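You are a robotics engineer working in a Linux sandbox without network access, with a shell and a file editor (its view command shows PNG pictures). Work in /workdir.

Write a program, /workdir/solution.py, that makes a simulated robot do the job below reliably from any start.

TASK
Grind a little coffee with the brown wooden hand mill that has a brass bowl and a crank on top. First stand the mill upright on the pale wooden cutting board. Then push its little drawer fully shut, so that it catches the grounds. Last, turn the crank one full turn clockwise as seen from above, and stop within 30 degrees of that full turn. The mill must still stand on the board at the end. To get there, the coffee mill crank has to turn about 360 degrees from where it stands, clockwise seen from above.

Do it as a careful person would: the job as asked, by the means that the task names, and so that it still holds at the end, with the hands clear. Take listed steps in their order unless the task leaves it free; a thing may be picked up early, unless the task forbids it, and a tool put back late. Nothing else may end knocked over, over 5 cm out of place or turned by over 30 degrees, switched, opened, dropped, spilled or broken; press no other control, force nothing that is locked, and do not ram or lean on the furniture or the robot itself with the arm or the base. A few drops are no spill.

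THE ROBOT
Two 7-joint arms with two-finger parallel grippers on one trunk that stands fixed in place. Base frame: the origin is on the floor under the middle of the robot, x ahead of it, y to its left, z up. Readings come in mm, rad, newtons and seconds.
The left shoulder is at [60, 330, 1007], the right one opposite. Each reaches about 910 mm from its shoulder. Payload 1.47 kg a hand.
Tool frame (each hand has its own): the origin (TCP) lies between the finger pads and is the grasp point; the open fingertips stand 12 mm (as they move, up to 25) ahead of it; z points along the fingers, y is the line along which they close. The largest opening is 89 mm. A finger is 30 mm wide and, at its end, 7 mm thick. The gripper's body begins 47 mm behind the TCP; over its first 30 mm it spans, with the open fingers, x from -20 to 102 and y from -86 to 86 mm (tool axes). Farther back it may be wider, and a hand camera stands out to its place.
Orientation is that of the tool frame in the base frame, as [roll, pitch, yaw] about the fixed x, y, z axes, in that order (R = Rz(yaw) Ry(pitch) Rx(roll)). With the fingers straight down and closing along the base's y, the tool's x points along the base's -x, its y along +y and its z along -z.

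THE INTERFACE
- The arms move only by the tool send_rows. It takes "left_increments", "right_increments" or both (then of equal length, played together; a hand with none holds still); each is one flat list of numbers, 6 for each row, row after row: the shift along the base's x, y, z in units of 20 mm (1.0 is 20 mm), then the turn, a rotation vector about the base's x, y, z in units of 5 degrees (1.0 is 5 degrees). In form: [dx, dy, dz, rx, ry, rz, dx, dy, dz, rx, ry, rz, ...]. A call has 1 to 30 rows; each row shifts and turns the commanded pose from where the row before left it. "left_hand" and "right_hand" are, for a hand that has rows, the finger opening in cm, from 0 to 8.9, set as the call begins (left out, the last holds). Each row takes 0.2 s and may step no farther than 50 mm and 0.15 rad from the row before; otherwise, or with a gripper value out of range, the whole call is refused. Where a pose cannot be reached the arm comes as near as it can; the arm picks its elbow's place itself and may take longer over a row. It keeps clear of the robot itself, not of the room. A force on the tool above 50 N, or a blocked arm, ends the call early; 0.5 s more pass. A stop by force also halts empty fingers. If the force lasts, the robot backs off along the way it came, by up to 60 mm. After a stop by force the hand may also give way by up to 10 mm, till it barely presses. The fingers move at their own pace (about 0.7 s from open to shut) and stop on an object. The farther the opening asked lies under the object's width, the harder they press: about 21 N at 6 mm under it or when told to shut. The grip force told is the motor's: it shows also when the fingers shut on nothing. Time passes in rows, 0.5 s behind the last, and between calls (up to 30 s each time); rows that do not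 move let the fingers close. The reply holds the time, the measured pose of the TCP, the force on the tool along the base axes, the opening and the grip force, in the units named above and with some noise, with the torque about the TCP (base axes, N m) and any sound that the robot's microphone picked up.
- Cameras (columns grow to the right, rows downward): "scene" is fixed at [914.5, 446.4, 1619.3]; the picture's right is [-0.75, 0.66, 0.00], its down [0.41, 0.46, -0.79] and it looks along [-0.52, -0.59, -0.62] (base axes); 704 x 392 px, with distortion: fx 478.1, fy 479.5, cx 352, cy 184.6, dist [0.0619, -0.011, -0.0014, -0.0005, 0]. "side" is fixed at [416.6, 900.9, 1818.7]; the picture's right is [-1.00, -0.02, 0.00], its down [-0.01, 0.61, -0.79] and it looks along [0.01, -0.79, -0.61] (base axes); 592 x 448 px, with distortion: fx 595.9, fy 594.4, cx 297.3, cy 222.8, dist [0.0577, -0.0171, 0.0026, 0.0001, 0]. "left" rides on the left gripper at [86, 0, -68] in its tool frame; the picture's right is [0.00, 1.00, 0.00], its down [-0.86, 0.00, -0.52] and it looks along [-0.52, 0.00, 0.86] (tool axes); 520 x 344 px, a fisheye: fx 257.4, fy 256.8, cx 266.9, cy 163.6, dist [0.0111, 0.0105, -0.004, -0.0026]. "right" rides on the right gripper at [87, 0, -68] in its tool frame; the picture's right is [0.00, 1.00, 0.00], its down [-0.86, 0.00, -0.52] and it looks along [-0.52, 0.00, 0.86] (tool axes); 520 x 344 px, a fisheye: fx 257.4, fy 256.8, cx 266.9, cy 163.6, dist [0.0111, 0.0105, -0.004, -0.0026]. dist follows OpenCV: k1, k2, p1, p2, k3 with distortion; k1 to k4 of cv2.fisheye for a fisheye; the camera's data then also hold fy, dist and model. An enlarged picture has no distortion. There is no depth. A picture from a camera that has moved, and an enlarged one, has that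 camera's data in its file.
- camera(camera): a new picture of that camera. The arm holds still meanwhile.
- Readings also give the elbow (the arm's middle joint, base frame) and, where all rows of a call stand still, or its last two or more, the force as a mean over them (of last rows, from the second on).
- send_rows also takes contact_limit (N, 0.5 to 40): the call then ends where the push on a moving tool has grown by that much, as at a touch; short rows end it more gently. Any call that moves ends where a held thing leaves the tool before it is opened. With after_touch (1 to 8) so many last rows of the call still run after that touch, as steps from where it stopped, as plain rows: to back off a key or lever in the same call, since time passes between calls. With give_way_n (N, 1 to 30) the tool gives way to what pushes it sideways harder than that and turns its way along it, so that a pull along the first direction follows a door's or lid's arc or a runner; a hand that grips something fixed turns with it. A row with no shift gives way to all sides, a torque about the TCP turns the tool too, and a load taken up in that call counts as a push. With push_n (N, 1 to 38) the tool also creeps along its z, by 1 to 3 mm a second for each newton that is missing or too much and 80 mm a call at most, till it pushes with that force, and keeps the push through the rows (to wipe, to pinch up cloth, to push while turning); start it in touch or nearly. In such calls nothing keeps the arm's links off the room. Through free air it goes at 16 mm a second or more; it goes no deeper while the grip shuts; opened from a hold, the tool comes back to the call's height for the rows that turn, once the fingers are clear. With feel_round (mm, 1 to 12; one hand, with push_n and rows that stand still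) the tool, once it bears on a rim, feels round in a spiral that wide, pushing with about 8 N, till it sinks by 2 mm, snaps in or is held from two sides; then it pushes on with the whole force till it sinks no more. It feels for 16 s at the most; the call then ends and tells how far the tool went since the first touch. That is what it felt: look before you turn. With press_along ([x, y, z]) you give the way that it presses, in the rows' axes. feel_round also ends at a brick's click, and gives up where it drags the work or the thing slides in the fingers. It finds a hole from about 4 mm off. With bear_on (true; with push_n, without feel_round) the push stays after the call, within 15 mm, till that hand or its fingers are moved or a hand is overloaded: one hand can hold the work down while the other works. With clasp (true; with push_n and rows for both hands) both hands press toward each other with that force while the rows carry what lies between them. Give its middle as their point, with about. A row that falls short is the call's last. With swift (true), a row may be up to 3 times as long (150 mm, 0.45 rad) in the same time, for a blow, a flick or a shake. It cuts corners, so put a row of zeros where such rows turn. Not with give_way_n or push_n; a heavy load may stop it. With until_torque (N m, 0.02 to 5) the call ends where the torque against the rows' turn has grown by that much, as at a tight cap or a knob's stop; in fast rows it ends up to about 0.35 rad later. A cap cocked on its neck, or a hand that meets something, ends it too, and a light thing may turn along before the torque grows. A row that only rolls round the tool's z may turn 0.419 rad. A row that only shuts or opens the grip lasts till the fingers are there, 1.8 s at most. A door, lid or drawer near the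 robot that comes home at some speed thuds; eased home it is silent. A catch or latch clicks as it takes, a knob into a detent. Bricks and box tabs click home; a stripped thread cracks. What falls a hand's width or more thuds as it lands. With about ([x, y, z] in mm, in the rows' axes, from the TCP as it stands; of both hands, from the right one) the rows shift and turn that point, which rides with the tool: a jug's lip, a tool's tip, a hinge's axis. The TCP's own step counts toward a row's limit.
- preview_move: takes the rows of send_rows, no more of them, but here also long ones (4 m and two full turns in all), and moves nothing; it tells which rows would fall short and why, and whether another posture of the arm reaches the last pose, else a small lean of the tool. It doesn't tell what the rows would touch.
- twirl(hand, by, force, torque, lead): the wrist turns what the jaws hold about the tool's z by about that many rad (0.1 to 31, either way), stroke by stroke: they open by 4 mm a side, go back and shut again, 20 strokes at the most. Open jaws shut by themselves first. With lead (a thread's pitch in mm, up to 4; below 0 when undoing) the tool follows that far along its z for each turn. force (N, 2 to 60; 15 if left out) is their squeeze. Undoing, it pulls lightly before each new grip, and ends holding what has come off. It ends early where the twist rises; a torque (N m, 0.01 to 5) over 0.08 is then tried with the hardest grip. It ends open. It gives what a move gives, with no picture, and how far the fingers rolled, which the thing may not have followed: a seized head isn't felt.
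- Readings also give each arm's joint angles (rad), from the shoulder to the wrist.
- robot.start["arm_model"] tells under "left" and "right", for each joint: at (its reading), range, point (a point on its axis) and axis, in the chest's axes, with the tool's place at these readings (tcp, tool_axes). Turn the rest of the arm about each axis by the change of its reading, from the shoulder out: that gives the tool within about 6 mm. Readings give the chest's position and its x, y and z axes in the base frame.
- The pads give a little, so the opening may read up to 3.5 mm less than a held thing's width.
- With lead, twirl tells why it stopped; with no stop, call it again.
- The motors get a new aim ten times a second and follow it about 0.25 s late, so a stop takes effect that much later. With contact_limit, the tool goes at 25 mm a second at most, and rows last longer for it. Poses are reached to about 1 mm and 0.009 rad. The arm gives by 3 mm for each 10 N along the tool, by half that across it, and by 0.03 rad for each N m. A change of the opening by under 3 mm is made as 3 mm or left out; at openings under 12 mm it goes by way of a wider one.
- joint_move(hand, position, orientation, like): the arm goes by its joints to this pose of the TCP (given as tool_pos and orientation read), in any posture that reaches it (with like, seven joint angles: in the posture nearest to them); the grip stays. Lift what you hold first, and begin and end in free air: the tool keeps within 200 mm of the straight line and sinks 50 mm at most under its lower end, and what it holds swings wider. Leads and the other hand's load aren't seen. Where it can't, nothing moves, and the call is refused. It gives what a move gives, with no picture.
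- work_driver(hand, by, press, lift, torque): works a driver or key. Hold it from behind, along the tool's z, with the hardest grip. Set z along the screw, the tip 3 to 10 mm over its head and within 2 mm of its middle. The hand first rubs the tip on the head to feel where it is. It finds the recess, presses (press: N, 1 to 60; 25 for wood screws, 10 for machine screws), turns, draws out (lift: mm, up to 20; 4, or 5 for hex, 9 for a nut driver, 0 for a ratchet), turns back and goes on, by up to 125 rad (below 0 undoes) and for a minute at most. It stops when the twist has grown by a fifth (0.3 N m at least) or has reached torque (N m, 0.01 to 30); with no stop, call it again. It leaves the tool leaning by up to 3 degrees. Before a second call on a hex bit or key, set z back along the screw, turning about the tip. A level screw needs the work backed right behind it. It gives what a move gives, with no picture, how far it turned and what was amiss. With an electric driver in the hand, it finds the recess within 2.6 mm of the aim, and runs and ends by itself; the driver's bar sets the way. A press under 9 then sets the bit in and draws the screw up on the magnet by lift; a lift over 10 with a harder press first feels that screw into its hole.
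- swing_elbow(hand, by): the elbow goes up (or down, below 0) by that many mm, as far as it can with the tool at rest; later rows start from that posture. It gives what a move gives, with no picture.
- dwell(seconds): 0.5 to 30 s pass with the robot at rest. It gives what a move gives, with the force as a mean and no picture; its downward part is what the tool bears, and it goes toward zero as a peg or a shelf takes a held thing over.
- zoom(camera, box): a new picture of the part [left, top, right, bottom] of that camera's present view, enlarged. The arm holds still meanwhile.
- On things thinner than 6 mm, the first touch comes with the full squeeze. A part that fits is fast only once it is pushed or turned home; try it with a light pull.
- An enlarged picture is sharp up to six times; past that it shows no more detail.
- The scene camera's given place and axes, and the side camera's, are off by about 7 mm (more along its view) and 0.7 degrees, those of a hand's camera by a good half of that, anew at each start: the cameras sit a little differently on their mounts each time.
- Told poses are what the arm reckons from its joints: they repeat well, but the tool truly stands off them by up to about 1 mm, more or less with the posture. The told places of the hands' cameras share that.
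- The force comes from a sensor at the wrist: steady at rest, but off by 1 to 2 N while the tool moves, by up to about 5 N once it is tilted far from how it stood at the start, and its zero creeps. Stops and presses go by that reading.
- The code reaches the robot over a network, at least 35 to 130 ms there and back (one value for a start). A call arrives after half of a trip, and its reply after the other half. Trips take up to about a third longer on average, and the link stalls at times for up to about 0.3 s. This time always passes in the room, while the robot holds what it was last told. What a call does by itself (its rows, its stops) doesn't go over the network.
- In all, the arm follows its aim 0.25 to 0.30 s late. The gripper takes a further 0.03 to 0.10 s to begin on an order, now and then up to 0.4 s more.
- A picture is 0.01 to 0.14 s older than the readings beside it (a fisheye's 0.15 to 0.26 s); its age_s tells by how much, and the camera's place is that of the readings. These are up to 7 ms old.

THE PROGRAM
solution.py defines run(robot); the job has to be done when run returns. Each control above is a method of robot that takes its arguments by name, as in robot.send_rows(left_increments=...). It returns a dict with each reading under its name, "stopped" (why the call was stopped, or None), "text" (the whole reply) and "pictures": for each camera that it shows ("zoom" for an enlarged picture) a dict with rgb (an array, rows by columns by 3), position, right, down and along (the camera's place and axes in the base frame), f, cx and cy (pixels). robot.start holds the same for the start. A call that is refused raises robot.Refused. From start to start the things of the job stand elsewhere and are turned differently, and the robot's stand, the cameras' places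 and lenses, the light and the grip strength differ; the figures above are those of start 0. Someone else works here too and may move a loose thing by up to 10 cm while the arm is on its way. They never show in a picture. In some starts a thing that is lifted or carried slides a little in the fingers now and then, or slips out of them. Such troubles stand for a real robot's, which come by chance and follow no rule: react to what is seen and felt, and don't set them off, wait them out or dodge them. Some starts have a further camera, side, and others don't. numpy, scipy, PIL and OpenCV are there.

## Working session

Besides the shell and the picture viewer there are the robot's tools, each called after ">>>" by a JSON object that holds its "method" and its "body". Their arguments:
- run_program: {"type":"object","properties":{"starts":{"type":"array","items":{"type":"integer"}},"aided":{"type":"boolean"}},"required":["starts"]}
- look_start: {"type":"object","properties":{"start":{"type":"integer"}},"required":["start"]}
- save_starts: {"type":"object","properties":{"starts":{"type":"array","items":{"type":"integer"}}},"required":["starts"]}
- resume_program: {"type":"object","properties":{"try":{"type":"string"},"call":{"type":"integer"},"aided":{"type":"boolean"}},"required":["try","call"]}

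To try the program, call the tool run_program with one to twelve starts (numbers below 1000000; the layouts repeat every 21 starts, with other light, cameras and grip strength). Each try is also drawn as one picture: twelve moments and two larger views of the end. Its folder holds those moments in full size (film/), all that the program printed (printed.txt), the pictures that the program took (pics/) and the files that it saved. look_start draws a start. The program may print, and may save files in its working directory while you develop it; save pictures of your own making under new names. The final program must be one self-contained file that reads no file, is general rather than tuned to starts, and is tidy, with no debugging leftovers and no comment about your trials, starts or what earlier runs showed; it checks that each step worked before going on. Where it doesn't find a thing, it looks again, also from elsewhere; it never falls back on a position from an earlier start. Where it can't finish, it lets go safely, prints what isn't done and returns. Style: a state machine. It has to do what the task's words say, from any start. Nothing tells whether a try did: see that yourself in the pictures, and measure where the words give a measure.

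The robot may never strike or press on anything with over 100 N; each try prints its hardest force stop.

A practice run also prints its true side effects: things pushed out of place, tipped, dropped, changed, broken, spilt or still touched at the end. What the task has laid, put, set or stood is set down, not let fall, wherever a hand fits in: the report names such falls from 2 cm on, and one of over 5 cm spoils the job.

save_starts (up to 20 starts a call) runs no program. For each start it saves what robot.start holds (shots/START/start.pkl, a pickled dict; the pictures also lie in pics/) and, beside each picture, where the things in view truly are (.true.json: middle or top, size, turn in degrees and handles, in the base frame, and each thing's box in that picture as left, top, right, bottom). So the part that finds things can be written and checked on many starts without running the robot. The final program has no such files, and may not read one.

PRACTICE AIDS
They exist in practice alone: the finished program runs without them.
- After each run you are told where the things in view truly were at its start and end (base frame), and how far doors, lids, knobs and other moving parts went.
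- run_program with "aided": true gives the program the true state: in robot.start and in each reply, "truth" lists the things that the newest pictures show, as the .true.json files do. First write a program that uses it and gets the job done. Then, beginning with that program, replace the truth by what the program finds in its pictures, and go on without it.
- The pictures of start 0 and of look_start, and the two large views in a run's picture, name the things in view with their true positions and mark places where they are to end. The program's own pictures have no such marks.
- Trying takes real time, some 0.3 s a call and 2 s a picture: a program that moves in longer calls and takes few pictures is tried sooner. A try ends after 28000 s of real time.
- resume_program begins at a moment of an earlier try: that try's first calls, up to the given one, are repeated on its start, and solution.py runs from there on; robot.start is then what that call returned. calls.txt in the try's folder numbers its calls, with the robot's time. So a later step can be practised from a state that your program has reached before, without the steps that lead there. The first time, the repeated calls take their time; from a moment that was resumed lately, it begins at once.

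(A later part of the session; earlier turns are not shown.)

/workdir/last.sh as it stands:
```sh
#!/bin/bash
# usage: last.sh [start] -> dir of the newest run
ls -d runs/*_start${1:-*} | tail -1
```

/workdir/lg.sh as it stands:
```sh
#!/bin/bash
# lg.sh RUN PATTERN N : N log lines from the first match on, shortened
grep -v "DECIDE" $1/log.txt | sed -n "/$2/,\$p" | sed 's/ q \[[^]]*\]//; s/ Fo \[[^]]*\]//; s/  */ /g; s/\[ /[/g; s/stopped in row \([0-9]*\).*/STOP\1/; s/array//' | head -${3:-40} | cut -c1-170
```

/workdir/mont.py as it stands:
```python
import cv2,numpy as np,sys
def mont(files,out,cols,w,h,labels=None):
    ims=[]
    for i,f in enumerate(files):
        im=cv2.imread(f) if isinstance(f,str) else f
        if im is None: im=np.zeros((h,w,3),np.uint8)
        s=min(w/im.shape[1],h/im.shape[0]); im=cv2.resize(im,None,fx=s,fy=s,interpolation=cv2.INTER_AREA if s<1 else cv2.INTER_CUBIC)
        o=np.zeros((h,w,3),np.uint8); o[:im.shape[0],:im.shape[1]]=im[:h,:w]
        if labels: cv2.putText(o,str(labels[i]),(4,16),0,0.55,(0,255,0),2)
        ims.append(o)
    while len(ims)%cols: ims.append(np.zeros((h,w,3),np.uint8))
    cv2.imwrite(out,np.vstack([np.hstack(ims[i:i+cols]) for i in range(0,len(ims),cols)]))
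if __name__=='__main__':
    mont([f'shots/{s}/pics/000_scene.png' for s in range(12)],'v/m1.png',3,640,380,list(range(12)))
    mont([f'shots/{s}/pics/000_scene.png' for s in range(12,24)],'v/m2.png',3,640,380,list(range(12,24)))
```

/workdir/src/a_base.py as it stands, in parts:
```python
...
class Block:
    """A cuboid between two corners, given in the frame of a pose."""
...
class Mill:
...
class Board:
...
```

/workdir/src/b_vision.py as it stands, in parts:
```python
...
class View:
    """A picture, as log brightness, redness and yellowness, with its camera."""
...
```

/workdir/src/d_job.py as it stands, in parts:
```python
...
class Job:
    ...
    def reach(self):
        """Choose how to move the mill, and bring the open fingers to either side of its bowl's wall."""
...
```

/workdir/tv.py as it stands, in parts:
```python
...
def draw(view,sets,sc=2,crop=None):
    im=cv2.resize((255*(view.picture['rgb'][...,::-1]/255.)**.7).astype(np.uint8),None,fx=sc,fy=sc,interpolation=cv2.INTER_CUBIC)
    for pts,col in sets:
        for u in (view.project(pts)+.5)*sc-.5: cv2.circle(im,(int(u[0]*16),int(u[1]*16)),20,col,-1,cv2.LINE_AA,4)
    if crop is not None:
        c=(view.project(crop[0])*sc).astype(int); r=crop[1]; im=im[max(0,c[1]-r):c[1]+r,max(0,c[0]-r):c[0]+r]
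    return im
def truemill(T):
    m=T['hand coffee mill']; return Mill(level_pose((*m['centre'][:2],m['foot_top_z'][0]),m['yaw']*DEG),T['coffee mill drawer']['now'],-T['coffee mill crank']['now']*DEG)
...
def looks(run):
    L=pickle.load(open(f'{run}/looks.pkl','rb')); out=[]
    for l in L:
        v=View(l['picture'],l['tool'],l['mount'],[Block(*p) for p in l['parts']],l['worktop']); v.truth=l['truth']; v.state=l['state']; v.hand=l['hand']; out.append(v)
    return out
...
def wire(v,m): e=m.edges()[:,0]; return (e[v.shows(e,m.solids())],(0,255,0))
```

>>> {"method": "run_program", "body": {"starts": [13,14,15,16,17,18,19,20], "aided": true}}

```text
start 13: the program ran to its end; ended at 664 s after 199 calls; force stops 0; side effects: none; picture: runs/014_start13/film.png
truly, at the start (base frame, mm): hand coffee mill middle [707.0, -24.0, 1009.0], turned -94.0 degrees; fruit board middle [600.0, -226.0, 939.0], turned -1.0 degrees; coffee mill drawer middle [647.0, -20.0, 964.0], slid to 50.0 (shut 0.0, open 70.0); coffee mill crank middle [702.0, -89.0, 1119.0], turned to -0.0 degrees (shut 0.0, open 360.0)
truly, at the end (base frame, mm): hand coffee mill middle [627.0, 5.0, 1009.0], turned -57.0 degrees; fruit board middle [600.0, -226.0, 939.0], turned -1.0 degrees; coffee mill drawer middle [575.0, -29.0, 964.0], slid to 52.0 (shut 0.0, open 70.0); coffee mill crank middle [662.0, -50.0, 1119.0], turned to 0.4 degrees (shut 0.0, open 360.0)
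truly, parts that move: coffee mill drawer slides from 0 (shut) to 70 (open) mm: 50 at the start, 50 to 52 on the way, 52 at the end; coffee mill crank turns from 0 (shut) to 360 (open) degrees: -0 at the start, -0.1 to 1 on the way, 0.4 at the end; pepper roaster switch turns from -8 (shut) to 8 (open) degrees: -8 at the start, -8 to -8 on the way, -8 at the end; dishcloth drawer slides from 0 (shut) to 377 (open) mm: 0 at the start, 0 to 0 on the way, 0 at the end
Stopped: too many tries at CARRY. Not done: standing the mill on the board, shutting the drawer, turning the crank once.
SU RE LI boardmoved boardmoved boardmoved boardmoved boardmoved boardmoved boardmoved boardmoved boardmoved boardmoved boardmoved boardmoved boardmoved boardmoved boardmoved boardmoved boardmoved boardmoved boardmoved boardmoved boardmoved boardmoved boardmoved boardmoved boardmoved boardmoved boardmoved boardmoved boardmoved boardmoved boardmoved boardmoved boardmoved boardmoved boardmoved boardmoved boardmoved boardmoved boardmoved boardmoved boardmoved boardmoved boardmoved boardmoved boardmoved boardmoved boardmoved boardmoved boardmoved boardmoved boardmoved boardmoved boardmoved boardmoved boardmoved boardmoved boardmoved boardmoved boardmoved boardmoved | overhang 212.8

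start 14: the program ran to its end; ended at 219 s after 74 calls; force stops 0; side effects: none; picture: runs/014_start14/film.png
truly, at the start (base frame, mm): hand coffee mill middle [639.0, 30.0, 1009.0], turned 98.0 degrees; fruit board middle [592.0, -231.0, 939.0], turned -13.0 degrees; coffee mill drawer middle [699.0, 38.0, 964.0], slid to 50.0 (shut 0.0, open 70.0); coffee mill crank middle [630.0, 95.0, 1119.0], turned to -0.0 degrees (shut 0.0, open 360.0)
truly, at the end (base frame, mm): hand coffee mill middle [597.0, -227.0, 1018.0], turned 162.0 degrees; fruit board middle [593.0, -231.0, 939.0], turned -12.0 degrees; coffee mill drawer middle [601.0, -218.0, 973.0], slid to 0.0 (shut 0.0, open 70.0); coffee mill crank middle [537.0, -204.0, 1128.0], turned to 362.8 degrees (shut 0.0, open 360.0)
truly, parts that move: coffee mill drawer slides from 0 (shut) to 70 (open) mm: 50 at the start, -0 to 50 on the way, 0 at the end; coffee mill crank turns from 0 (shut) to 360 (open) degrees: -0 at the start, -1 to 362.8 on the way, 362.8 at the end; pepper roaster switch turns from -8 (shut) to 8 (open) degrees: -8 at the start, -8 to -8 on the way, -8 at the end; dishcloth drawer slides from 0 (shut) to 377 (open) mm: 0 at the start, 0 to 0 on the way, 0 at the end; egg cooker switch turns from -8 (shut) to 8 (open) degrees: -8 at the start, -8 to -8 on the way, -8 at the end; picnic drawer slides from 0 (shut) to 377 (open) mm: 0 at the start, 0 to 0 on the way, 0 at the end
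The mill stands on the board with its drawer shut; the crank went 363 degrees.
SU RE LI boardmoved tilt3 boardmoved boardmoved boardmoved BR SH TU err23 err25 | overhang 3.6

start 15: the program ran to its end; ended at 217 s after 76 calls; force stops 0; side effects: none; picture: runs/014_start15/film.png
truly, at the start (base frame, mm): hand coffee mill middle [672.0, 77.0, 1009.0], turned 27.0 degrees; fruit board middle [708.0, -179.0, 939.0], turned 172.0 degrees; coffee mill drawer middle [699.0, 23.0, 964.0], slid to 50.0 (shut 0.0, open 70.0); coffee mill crank middle [730.0, 106.0, 1119.0], turned to -0.0 degrees (shut 0.0, open 360.0)
truly, at the end (base frame, mm): hand coffee mill middle [705.0, -177.0, 1018.0], turned -6.0 degrees; fruit board middle [708.0, -179.0, 939.0], turned 172.0 degrees; coffee mill drawer middle [704.0, -187.0, 973.0], slid to 0.0 (shut 0.0, open 70.0); coffee mill crank middle [769.0, -190.0, 1128.0], turned to 365.2 degrees (shut 0.0, open 360.0)
truly, parts that move: coffee mill drawer slides from 0 (shut) to 70 (open) mm: 50 at the start, -0 to 50 on the way, 0 at the end; coffee mill crank turns from 0 (shut) to 360 (open) degrees: -0 at the start, -0 to 365.2 on the way, 365.2 at the end; dishcloth drawer slides from 0 (shut) to 377 (open) mm: 0 at the start, 0 to 0 on the way, 0 at the end; pepper roaster switch turns from -8 (shut) to 8 (open) degrees: -8 at the start, -8 to -8 on the way, -8 at the end; egg cooker switch turns from -8 (shut) to 8 (open) degrees: -8 at the start, -8 to -8 on the way, -8 at the end; soda maker sealing collar slides from 0 (shut) to 8 (open) mm: 0.2 at the start, 0.2 to 0.2 on the way, 0.2 at the end
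The mill stands on the board with its drawer shut; the crank went 364 degrees.
SU RE LI errboard6 errboard8 boardmoved noboard12 boardmoved BR SH TU TU boardmoved | overhang -0.8

start 16: the program ran to its end; ended at 344 s after 126 calls; force stops 0; side effects: none; picture: runs/014_start16/film.png
truly, at the start (base frame, mm): hand coffee mill middle [681.0, 29.0, 1009.0], turned -121.0 degrees; fruit board middle [644.0, -206.0, 939.0], turned 108.0 degrees; coffee mill drawer middle [629.0, 60.0, 964.0], slid to 50.0 (shut 0.0, open 70.0); coffee mill crank middle [647.0, -27.0, 1119.0], turned to -0.0 degrees (shut 0.0, open 360.0)
truly, at the end (base frame, mm): hand coffee mill middle [645.0, -209.0, 1018.0], turned 17.0 degrees; fruit board middle [644.0, -206.0, 939.0], turned 108.0 degrees; coffee mill drawer middle [648.0, -219.0, 973.0], slid to 0.0 (shut 0.0, open 70.0); coffee mill crank middle [709.0, -194.0, 1128.0], turned to 363.3 degrees (shut 0.0, open 360.0)
truly, parts that move: coffee mill drawer slides from 0 (shut) to 70 (open) mm: 50 at the start, -0 to 50 on the way, 0 at the end; coffee mill crank turns from 0 (shut) to 360 (open) degrees: -0 at the start, -0 to 363.3 on the way, 363.3 at the end; pepper roaster switch turns from -8 (shut) to 8 (open) degrees: -8 at the start, -8 to -8 on the way, -8 at the end; dishcloth drawer slides from 0 (shut) to 377 (open) mm: 0 at the start, 0 to 0 on the way, 0 at the end; egg cooker switch turns from -8 (shut) to 8 (open) degrees: -8 at the start, -8 to -8 on the way, -8 at the end; picnic drawer slides from 0 (shut) to 377 (open) mm: 0 at the start, 0 to 0 on the way, 0 at the end
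The mill stands on the board with its drawer shut; the crank went 364 degrees.
SU RE LI boardmoved RE LI errboard14 noboard16 boardmoved boardmoved BR SH err24 TU TU boardmoved RE LI TU boardmoved | overhang -1.5

start 17: the program ran to its end; ended at 215 s after 76 calls; force stops 0; side effects: none; picture: runs/014_start17/film.png
truly, at the start (base frame, mm): hand coffee mill middle [651.0, 93.0, 1009.0], turned -11.0 degrees; fruit board middle [645.0, -180.0, 939.0], turned 57.0 degrees; coffee mill drawer middle [639.0, 34.0, 964.0], slid to 50.0 (shut 0.0, open 70.0); coffee mill crank middle [715.0, 80.0, 1119.0], turned to -0.0 degrees (shut 0.0, open 360.0)
truly, at the end (base frame, mm): hand coffee mill middle [640.0, -177.0, 1018.0], turned -37.0 degrees; fruit board middle [645.0, -180.0, 939.0], turned 57.0 degrees; coffee mill drawer middle [634.0, -185.0, 973.0], slid to 0.0 (shut 0.0, open 70.0); coffee mill crank middle [690.0, -219.0, 1128.0], turned to 363.1 degrees (shut 0.0, open 360.0)
truly, parts that move: coffee mill drawer slides from 0 (shut) to 70 (open) mm: 50 at the start, -0 to 50.1 on the way, 0 at the end; coffee mill crank turns from 0 (shut) to 360 (open) degrees: -0 at the start, -0 to 363.1 on the way, 363.1 at the end; dishcloth drawer slides from 0 (shut) to 377 (open) mm: 0 at the start, 0 to 0 on the way, 0 at the end; pepper roaster switch turns from -8 (shut) to 8 (open) degrees: -8 at the start, -8 to -8 on the way, -8 at the end; egg cooker switch turns from -8 (shut) to 8 (open) degrees: -8 at the start, -8 to -8 on the way, -8 at the end; picnic drawer slides from 0 (shut) to 377 (open) mm: 0 at the start, 0 to 0 on the way, 0 at the end
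The mill stands on the board with its drawer shut; the crank went 361 degrees.
SU RE LI errboard6 noboard8 noboard13 BR SH TU TU | overhang 0.4

start 18: the program ran to its end; ended at 262 s after 94 calls; force stops 0; side effects: none; picture: runs/014_start18/film.png
truly, at the start (base frame, mm): hand coffee mill middle [712.0, 132.0, 1009.0], turned 41.0 degrees; fruit board middle [709.0, -136.0, 939.0], turned 9.0 degrees; coffee mill drawer middle [751.0, 86.0, 964.0], slid to 50.0 (shut 0.0, open 70.0); coffee mill crank middle [761.0, 175.0, 1119.0], turned to -0.0 degrees (shut 0.0, open 360.0)
truly, at the end (base frame, mm): hand coffee mill middle [706.0, -135.0, 1018.0], turned 6.0 degrees; fruit board middle [709.0, -136.0, 939.0], turned 9.0 degrees; coffee mill drawer middle [707.0, -145.0, 973.0], slid to 0.0 (shut 0.0, open 70.0); coffee mill crank middle [771.0, -135.0, 1128.0], turned to 365.4 degrees (shut 0.0, open 360.0)
truly, parts that move: coffee mill drawer slides from 0 (shut) to 70 (open) mm: 50 at the start, -0 to 50 on the way, 0 at the end; coffee mill crank turns from 0 (shut) to 360 (open) degrees: -0 at the start, -0.1 to 365.4 on the way, 365.4 at the end; dishcloth drawer slides from 0 (shut) to 377 (open) mm: 0 at the start, 0 to 0 on the way, 0 at the end; pepper roaster switch turns from -8 (shut) to 8 (open) degrees: -8 at the start, -8 to -8 on the way, -8 at the end; egg cooker switch turns from -8 (shut) to 8 (open) degrees: -8 at the start, -8 to -8 on the way, -8 at the end
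The mill stands on the board with its drawer shut; the crank went 365 degrees.
SU RE LI RE LI BR SH err22 err23 TU TU | overhang 2.7

start 19: the program ran to its end; ended at 488 s after 199 calls; force stops 0; side effects: none; picture: runs/014_start19/film.png
truly, at the start (base frame, mm): hand coffee mill middle [615.0, 141.0, 1009.0], turned -98.0 degrees; fruit board middle [627.0, -110.0, 939.0], turned -58.0 degrees; coffee mill drawer middle [555.0, 150.0, 964.0], slid to 50.0 (shut 0.0, open 70.0); coffee mill crank middle [605.0, 77.0, 1119.0], turned to -0.0 degrees (shut 0.0, open 360.0)
truly, at the end (base frame, mm): hand coffee mill middle [628.0, -111.0, 1018.0], turned -59.0 degrees; fruit board middle [627.0, -110.0, 939.0], turned -58.0 degrees; coffee mill drawer middle [576.0, -142.0, 973.0], slid to 50.0 (shut 0.0, open 70.0); coffee mill crank middle [661.0, -166.0, 1128.0], turned to 0.1 degrees (shut 0.0, open 360.0); sweet pepper middle [795.0, 38.0, 962.0], turned -90.0 degrees; egg cup middle [795.0, -110.0, 958.0], turned 0.0 degrees
truly, parts that move: coffee mill drawer slides from 0 (shut) to 70 (open) mm: 50 at the start, 50 to 50 on the way, 50 at the end; coffee mill crank turns from 0 (shut) to 360 (open) degrees: -0 at the start, -0 to 0.1 on the way, 0.1 at the end; dishcloth drawer slides from 0 (shut) to 377 (open) mm: 0 at the start, 0 to 0 on the way, 0 at the end; pepper roaster switch turns from -8 (shut) to 8 (open) degrees: -8 at the start, -8 to -8 on the way, -8 at the end; egg cooker switch turns from -8 (shut) to 8 (open) degrees: -8 at the start, -8 to -8 on the way, -8 at the end
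Stopped: too many tries at CARRY. Not done: shutting the drawer, turning the crank once.
SU RE LI boardmoved boardmoved boardmoved boardmoved boardmoved boardmoved boardmoved boardmoved boardmoved boardmoved boardmoved boardmoved boardmoved boardmoved boardmoved boardmoved boardmoved boardmoved boardmoved boardmoved boardmoved boardmoved boardmoved boardmoved boardmoved boardmoved boardmoved boardmoved boardmoved boardmoved boardmoved boardmoved boardmoved boardmoved boardmoved boardmoved boardmoved boardmoved boardmoved boardmoved boardmoved boardmoved boardmoved boardmoved boardmoved boardmoved boardmoved boardmoved boardmoved boardmoved boardmoved boardmoved boardmoved boardmoved boardmoved boardmoved boardmoved boardmoved boardmoved | overhang -4.2

start 20: the program ran to its end; ended at 484 s after 199 calls; force stops 0; side effects: none; picture: runs/014_start20/film.png
truly, at the start (base frame, mm): hand coffee mill middle [652.0, 17.0, 1009.0], turned -20.0 degrees; fruit board middle [693.0, -221.0, 939.0], turned -80.0 degrees; coffee mill drawer middle [631.0, -40.0, 964.0], slid to 50.0 (shut 0.0, open 70.0); coffee mill crank middle [713.0, -5.0, 1119.0], turned to -0.0 degrees (shut 0.0, open 360.0)
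truly, at the end (base frame, mm): hand coffee mill middle [695.0, -219.0, 1018.0], turned 10.0 degrees; fruit board middle [693.0, -221.0, 939.0], turned -80.0 degrees; coffee mill drawer middle [705.0, -278.0, 973.0], slid to 49.8 (shut 0.0, open 70.0); coffee mill crank middle [759.0, -207.0, 1128.0], turned to -0.1 degrees (shut 0.0, open 360.0); white egg middle [856.0, -242.0, 967.0], turned 0.0 degrees; egg cup middle [845.0, -160.0, 958.0], turned 0.0 degrees
truly, parts that move: coffee mill drawer slides from 0 (shut) to 70 (open) mm: 50 at the start, 49.8 to 50 on the way, 49.8 at the end; coffee mill crank turns from 0 (shut) to 360 (open) degrees: -0 at the start, -0.1 to -0 on the way, -0.1 at the end; dishcloth drawer slides from 0 (shut) to 377 (open) mm: 0 at the start, 0 to 0 on the way, 0 at the end; pepper roaster switch turns from -8 (shut) to 8 (open) degrees: -8 at the start, -8 to -8 on the way, -8 at the end; egg cooker switch turns from -8 (shut) to 8 (open) degrees: -8 at the start, -8 to -8 on the way, -8 at the end; picnic drawer slides from 0 (shut) to 377 (open) mm: 0 at the start, 0 to 0 on the way, 0 at the end
Stopped: too many tries at CARRY. Not done: shutting the drawer, turning the crank once.
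SU RE LI noboard8 boardmoved boardmoved boardmoved boardmoved boardmoved boardmoved boardmoved boardmoved boardmoved boardmoved boardmoved boardmoved boardmoved boardmoved boardmoved boardmoved boardmoved boardmoved boardmoved boardmoved boardmoved boardmoved boardmoved boardmoved boardmoved boardmoved boardmoved boardmoved boardmoved boardmoved boardmoved boardmoved boardmoved boardmoved boardmoved boardmoved boardmoved boardmoved boardmoved boardmoved boardmoved boardmoved boardmoved boardmoved boardmoved boardmoved boardmoved boardmoved boardmoved boardmoved boardmoved boardmoved boardmoved boardmoved boardmoved boardmoved boardmoved boardmoved | overhang -3.7
```

```bash
cd /workdir
for s in 13 19 20 4; do r=$(./last.sh $s); echo == $s; grep " board" $r/log.txt | sed 's/array//; s/  */ /g' | head -7; done; ./lg.sh runs/014_start16 TURN_CRANK 32; for r in runs/01[234]_*; do echo $r $(grep -m1 -A2 "^LIFT" $r/log.txt | tail -1 | sed 's/.* w //; s/ q.*//') $(grep -A6 "^SHUT_DRAWER" $r/log.txt | grep -A2 confirm | grep send | head -2 | sed 's/.* F \(\[[^]]*\]\).* q [^]]*\]\(.\{0,8\}\).*/\1\2/'); done
```

```text
== 13
 look1 board (([ 601. , -226.5]), 178) err [ 1. -0.5 -0.6] [0.7] NEW
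 look6 board (([ 603.6, -230.1]), 178) err [ 3.6 -4.1 -0.6] [0.6, 0.6] NEW
 look8 board (([ 603.2, -230. ]), 178) err [ 3.2 -4. -0.9] [0.63, 0.63] NEW
 look10 board (([ 603.5, -230. ]), 178) err [ 3.5 -4. -0.6] [0.59, 0.59] NEW
 look12 board (([ 603.3, -230. ]), 178) err [ 3.3 -4. -0.7] [0.59, 0.59] NEW
 look14 board (([ 603.6, -230.1]), 178) err [ 3.6 -4.1 -0.5] [0.56, 0.56] NEW
 look16 board (([ 603.5, -230. ]), 178) err [ 3.5 -4. -0.7] [0.54, 0.55] NEW
== 19
 look1 board (([ 627.2, -109.5]), 122) err [ 0.2 0.5 -0.1] [0.58] NEW
 look6 board (([ 624.3, -106.6]), 122) err [-2.7 3.4 -0.3] [0.64, 0.64] NEW
 look8 board (([ 624.3, -106.6]), 122) err [-2.7 3.4 -0.3] [0.79] same
 look10 board (([ 625.9, -106.6]), 121) err [-1.1 3.4 -1. ] [0.58, 0.55] NEW
 look12 board (([ 627.7, -110.9]), 122) err [ 0.7 -0.9 -0.2] [0.59, 0.58] NEW
 look14 board (([ 628.4, -111.3]), 122) err [ 1.4 -1.3 -0.2] [0.59, 0.57] NEW
 look16 board (([ 628.5, -111.2]), 122) err [ 1.5 -1.2 -0.3] [0.56, 0.56] NEW
== 20
 look1 board (([ 696.3, -222.8]), 100) err [ 3.3 -1.8 0.2] [0.79] NEW
 look6 board (([ 696.3, -222.8]), 100) err [ 3.3 -1.8 0.2] [0.75] same
 look8 board None err None [0.58, 0.21] NEW
 look10 board (([ 693.2, -221.4]), 100) err [ 0.2 -0.4 0.2] [0.66, 0.66] NEW
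 look12 board (([ 693. , -220.6]), 100) err [0. 0.4 0.4] [0.65, 0.65] NEW
 look14 board (([ 693.9, -223.1]), 99) err [ 0.9 -2.1 -1. ] [0.66, 0.66] NEW
 look16 board (([ 692.9, -221.2]), 100) err [-0.1 -0.2 0.2] [0.67, 0.67] NEW
== 4
 look1 board (([604.4, -13.6]), 74) err [ 1.4 0.4 -0.4] [0.82] NEW
 look6 board (([604.4, -13.6]), 74) err [ 1.4 0.4 -0.4] [0.74] same
 look8 board (([604.4, -13.6]), 74) err [ 1.4 0.4 -0.4] [0.76] same
 look10 board (([601.2, -13.6]), 73) err [-1.8 0.4 -0.6] [0.68, 0.7] NEW
 look12 board (([601.6, -14.7]), 73) err [-1.4 -0.7 -0.6] [0.52, 0.51] NEW
 look14 board (([601.2, -14.5]), 73) err [-1.8 -0.5 -0.8] [0.56, 0.55] NEW
 look16 board (([601.7, -15.1]), 73) err [-1.3 -1.1 -0.7] [0.53, 0.53] NEW
TURN_CRANK left turned 1
INSPECT right turned 1
 #74 joint left n=0 t=212 p [399.3 430.5 1290.1] F [-0.6 -1. 0.8] w 0.0 20.5 
 #75 joint right n=0 t=215 p [477. -241.6 1245. ] F [0.5 0. -0.1] w 0.0 22.7 
 look27 find [642.5 -204.6 943.8 19.2 0. 2.2 0.3] err [-0.5 0.4 -0.2 0.2 0. 2.2 0.2] [0.67, 0.67] 
 look27 board (([643.6, -206.1]), 108) err [-0.4 -0.1 -1.2] [0.76] same
TURN_CRANK right turned 1
 #77 send_ right n=3 t=218 p [477.1 -241.7 1244.9] F [0.3 0. -0.1] w 0.0 22.0 
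 #78 send_ right n=9 t=229 p [693.4 -151. 1194.9] F [0.1 0. 0.6] w 0.0 22.6 
 look28 confirm [643.3 -204.1 943.7 18.7 0. 2.2 0.9] err [0.3 0.9 -0.3 -0.3 0. 2.2 0.8] [0.68] 
 #80 send_ right n=10 t=232 p [695. -150.8 1148.9] F [0.4 0.2 0.3] w 0.0 22.8 
 #81 send_ right n=30 t=239 p [692.6 -261.2 1149.3] F [0.5 0.4 0.5] w 0.0 22.4 
 #82 send_ right n=1 t=240 p [690.6 -263.4 1149.1] F [0.4 1.2 0.5] w 0.0 22.6 
 look30 find [643.9 -205.3 943.5 18.5 0. 1.5 93.4] err [0.9 -0.3 -0.5 -0.5 0. 1.5 1.2] [0.65, 0.67, 0.56, 0.57, 0.58] 
 #85 send_ right n=30 t=252 p [580.7 -257.7 1148.5] F [0.7 -0.1 0.3] w 0.0 22.9 
 #86 send_ right n=3 t=253 p [572.6 -246.9 1148.6] F [0.8 -0.3 0.3] w 0.0 22.0 
 look32 find [643.2 -204.3 943.4 18.4 0. 2.8 -172.9] err [0.2 0.7 -0.6 -0.6 0. 2.8 -0. ] [0.72, 0.74] 
 #89 send_ right n=30 t=264 p [591.1 -143.6 1148.8] F [-0.3 0.1 0.1] w 0.0 22.3 
 #90 send_ right n=1 t=265 p [594. -141.2 1149.5] F [-0.3 -0.8 0.4] w 0.0 22.3 
 look34 find [633.8 -198.7 943.4 10.2 0. 2.8 -86.7] err [-0.2 0.3 -0.6 -0.8 0. 2.8 -0.8] [0.65, 0.68] 
 #93 send_ right n=7 t=270 p [580.3 -140.3 1193. ] F [0.3 0.2 0.2] w 0.0 22.4 
 #94 send_ right n=7 t=273 p [469.3 -236. 1245.2] F [0.1 -0.1 0.2] w 0.0 23.1 
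INSPECT right turned 274
 look35 find [633.4 -198.2 943.7 11.4 0. 3.2 -83.9] err [-0.6 0.8 -0.3 0.4 0. 3.2 2. ] [0.67, 0.68] 
 look35 board (([645.3, -207. ]), 106) err [1.3 -1. -2.5] [0.62, 0.67] NEW
REACH right turned 277
 plan right cost 1.5 bearing 195 lean 0 high goal [645. -207. 944.] yaw 16
 look36 confirm [633.5 -198.5 943.5 11.1 0. 2.8 -84.4] err [-0.5 0.5 -0.5 0.1 0. 2.8 1.5] [0.75] 
 #97 send_ right n=3 t=280 p [469. -235.8 1245.2] F [0.3 -0.1 0.2] w 32.0 0.1 
 #98 send_ right n=14 t=288 p [579.4 -224.7 1129. ] F [0.1 -0.2 0.3] w 32.0 0.0 
 look37 confirm [635.1 -198.2 943.3 10.7 0. -0.3 -85.1] err [1.1 0.8 -0.7 -0.3 0. -0.3 0.8] [0.64] 
 #100 send_ right n=13 t=291 p [592.1 -219.2 1084.5] F [0.3 0. 0.3] w 32.0 0.1 
runs/012_start0 8.8 20.9 [-0.4 -5.3 -0.9] [ 1.4 -2.9 -0.3] stopped
runs/012_start1 5.2 27.3 [-1.7 -3.1 -1.5] [-0.3 -2.3 -1.8] stopped
runs/013_start10 7.5 28.3 [-4.5 -0.9 0.1] [-2. -1.7 -0.6] stopped
runs/013_start11 7.2 27.7 [ 0.3 -3.5 -0.8] [ 0.4 -9.6 1.2]
runs/013_start12 8.5 27.9 [-4.1 -0.4 0.5] [-3.2 -2.2 0.4] stopped
runs/013_start2 7.2 27.9 [-4.8 0.1 2.2] [-3.6 -1.4 0.6] stopped
runs/013_start3 7.5 28.0 [-4. 0.7 0.3] [-2.1 -1.8 0. ] stopped
runs/013_start4 7.6 27.6 [-3.8 3.5 0. ] [-3.1 1.7 -0.7] stopped
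runs/013_start5 8.3 23.2 [-2. -2.8 0.8] [ 0. -1.5 -1.1] stopped
runs/013_start6 6.3 28.0 [-5.1 -1.8 -0.4] [-9.8 -4.5 0.9]
runs/013_start8 6.8 25.7 [-0.2 -2.6 0.9] [ 0.9 -3.2 -0.8] stopped
runs/013_start9 7.6 26.2 [-0.7 -3.3 0.9] [-2.6 -8.7 1.3]
runs/014_start13 7.6 28.0
runs/014_start14 7.5 28.0 [2.3 2.7 0.8] [ 3.2 3.3 -0.1] stopped
runs/014_start15 4.3 26.9 [-1.7 -3.1 0.1] [-2.7 -7.1 0.5]
runs/014_start16 7.0 28.4 [ 1.6 -4.2 0.2] [ 3.2 -8.5 -0.2]
runs/014_start17 7.5 23.8 [-4.5 -0.5 1.1] [-5.9 -4.4 1.1]
runs/014_start18 7.3 28.1 [ 1.3 -1. 1.3] [ 0.8 -2.9 1.1] stopped
runs/014_start19 5.1 27.1
runs/014_start20 4.3 26.7
```

```bash
cd /workdir
cat > t8.py <<'E'
from tv import *
def unpack(a):
    if isinstance(a,tuple): return Mill(a[1],a[2],a[3]) if a[0]=='mill' else Board(a[1])
    return a
def cases(runs,kinds,maxlook=45):
    for run in runs:
        L=pickle.load(open(f'{run}/looks.pkl','rb'))[:maxlook]
        def view(i):
            l=L[i]; v=View(l['picture'],l['tool'],l['mount'],[Block(*p) for p in l['parts']],l['worktop']); v.state=l['state']; v.hand=l['hand']; v.id=i; return v
        for i,l in enumerate(L):
            for kind,ids,args in l['uses']:
                if kind in kinds: yield run,kind,[view(j) for j in ids],[unpack(a) for a in args],l['truth']
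RUNS=sorted(glob.glob('runs/01[234]_*'))
E
for r in runs/01[234]_*; do for t in $(tail -1 $r/printed.txt | tr ' ' '\n' | grep -E '^(err|no)[0-9]+$'); do n=${t//[a-z]/}; echo $r $(grep -E "look$n (find|confirm|held)" $r/log.txt | sed 's/  */ /g'); done; done; grep -h -E "look[0-9]+ confirm" runs/01[234]_*/log.txt | sed 's/.*\] \[\([0-9.]*\)\].*/\1/' | sort -n | awk '{a[NR]=$1} END{print NR,a[1],a[2],a[3],a[5],a[10],a[int(NR/4)],a[int(NR/2)],a[NR]}'
```

```text
runs/013_start12 look25 confirm [681.9 -68.2 943.3 -74.5 0. -1.6 1.1] err [-1.1 -4.2 -0.7 -2.5 0. -1.6 1.3] [0.6]
runs/013_start2 look32 find [ 737.7 -207. 944. -87.6 0. 1.1 -79.8] err [ 4.7 -7. -0. 0.4 0. 1.1 2.5] [0.77, 0.77]
runs/013_start8 look26 find [ 642. -138.8 944.8 7.7 0. -0.8 -112.7] err [ -0. -1.8 0.8 0.7 0. -0.8 -115.3] [0.75, 0.7]
runs/013_start9 look28 find None err None [0.48, 0.48, 0.48, 0.48, 0.48, 0.24, 0.25, 0.27, 0.22, 0.23, 0.25] [ 665. -228. 944. -9. 0. 0. -1.1]
runs/014_start14 look23 find [ 598.3 -237.2 943.9 162.1 0. 12.6 53. ] err [ 0.3 -10.2 -0.1 0.1 0. 12.6 -131.7] [0.47, 0.48, 0.55, 0.55, 0.52]
runs/014_start14 look25 find [ 598.2 -236.2 944.4 162.5 0. 2.3 -90.7] err [ 0.2 -9.2 0.4 0.5 0. 2.3 -5. ] [0.57, 0.58, 0.6, 0.59, 0.63]
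runs/014_start16 look24 confirm [ 643.1 -206.8 942.8 18.8 0. 42.7 3.6] err [ 0.1 -1.8 -1.2 -0.2 0. -7.3 3.5] [0.66]
runs/014_start18 look22 confirm [ 713.7 -140.2 943.1 6.7 0. 46.3 2.4] err [ 4.7 -3.2 -0.9 -2.3 0. -3.7 2.4] [0.74]
runs/014_start18 look23 confirm [ 711.9 -138.5 943.8 5.8 0. -0.9 -0. ] err [ 2.9 -1.5 -0.2 -3.2 0. -0.9 0. ] [0.58]
174 0.53 0.56 0.56 0.58 0.6 0.7 0.75 0.94
```

```bash
cd /workdir && cat > sl.py <<'E'
# sl.py RUN:idx ... : montage of looks with true wireframe
from t8 import *
ims=[];names=[]
for a in sys.argv[1:]:
    run,i=a.split(':'); run=glob.glob(f'runs/{run}')[0]; l=pickle.load(open(f'{run}/looks.pkl','rb'))[int(i)]
    v=View(l['picture'],l['tool'],l['mount'],[Block(*p) for p in l['parts']],l['worktop'])
    ims.append(draw(v,[wire(v,truemill(l['truth']))] if l['truth'] else [],2)); names.append(f"{a} {l['state']} {l['hand']}")
mont(ims,'v/a.png',min(3,len(ims)),560,430,names)
E
python sl.py 013_start8:25 013_start8:26 013_start9:28 014_start14:22 014_start14:23 013_start2:32
```

```text
(no output)
```

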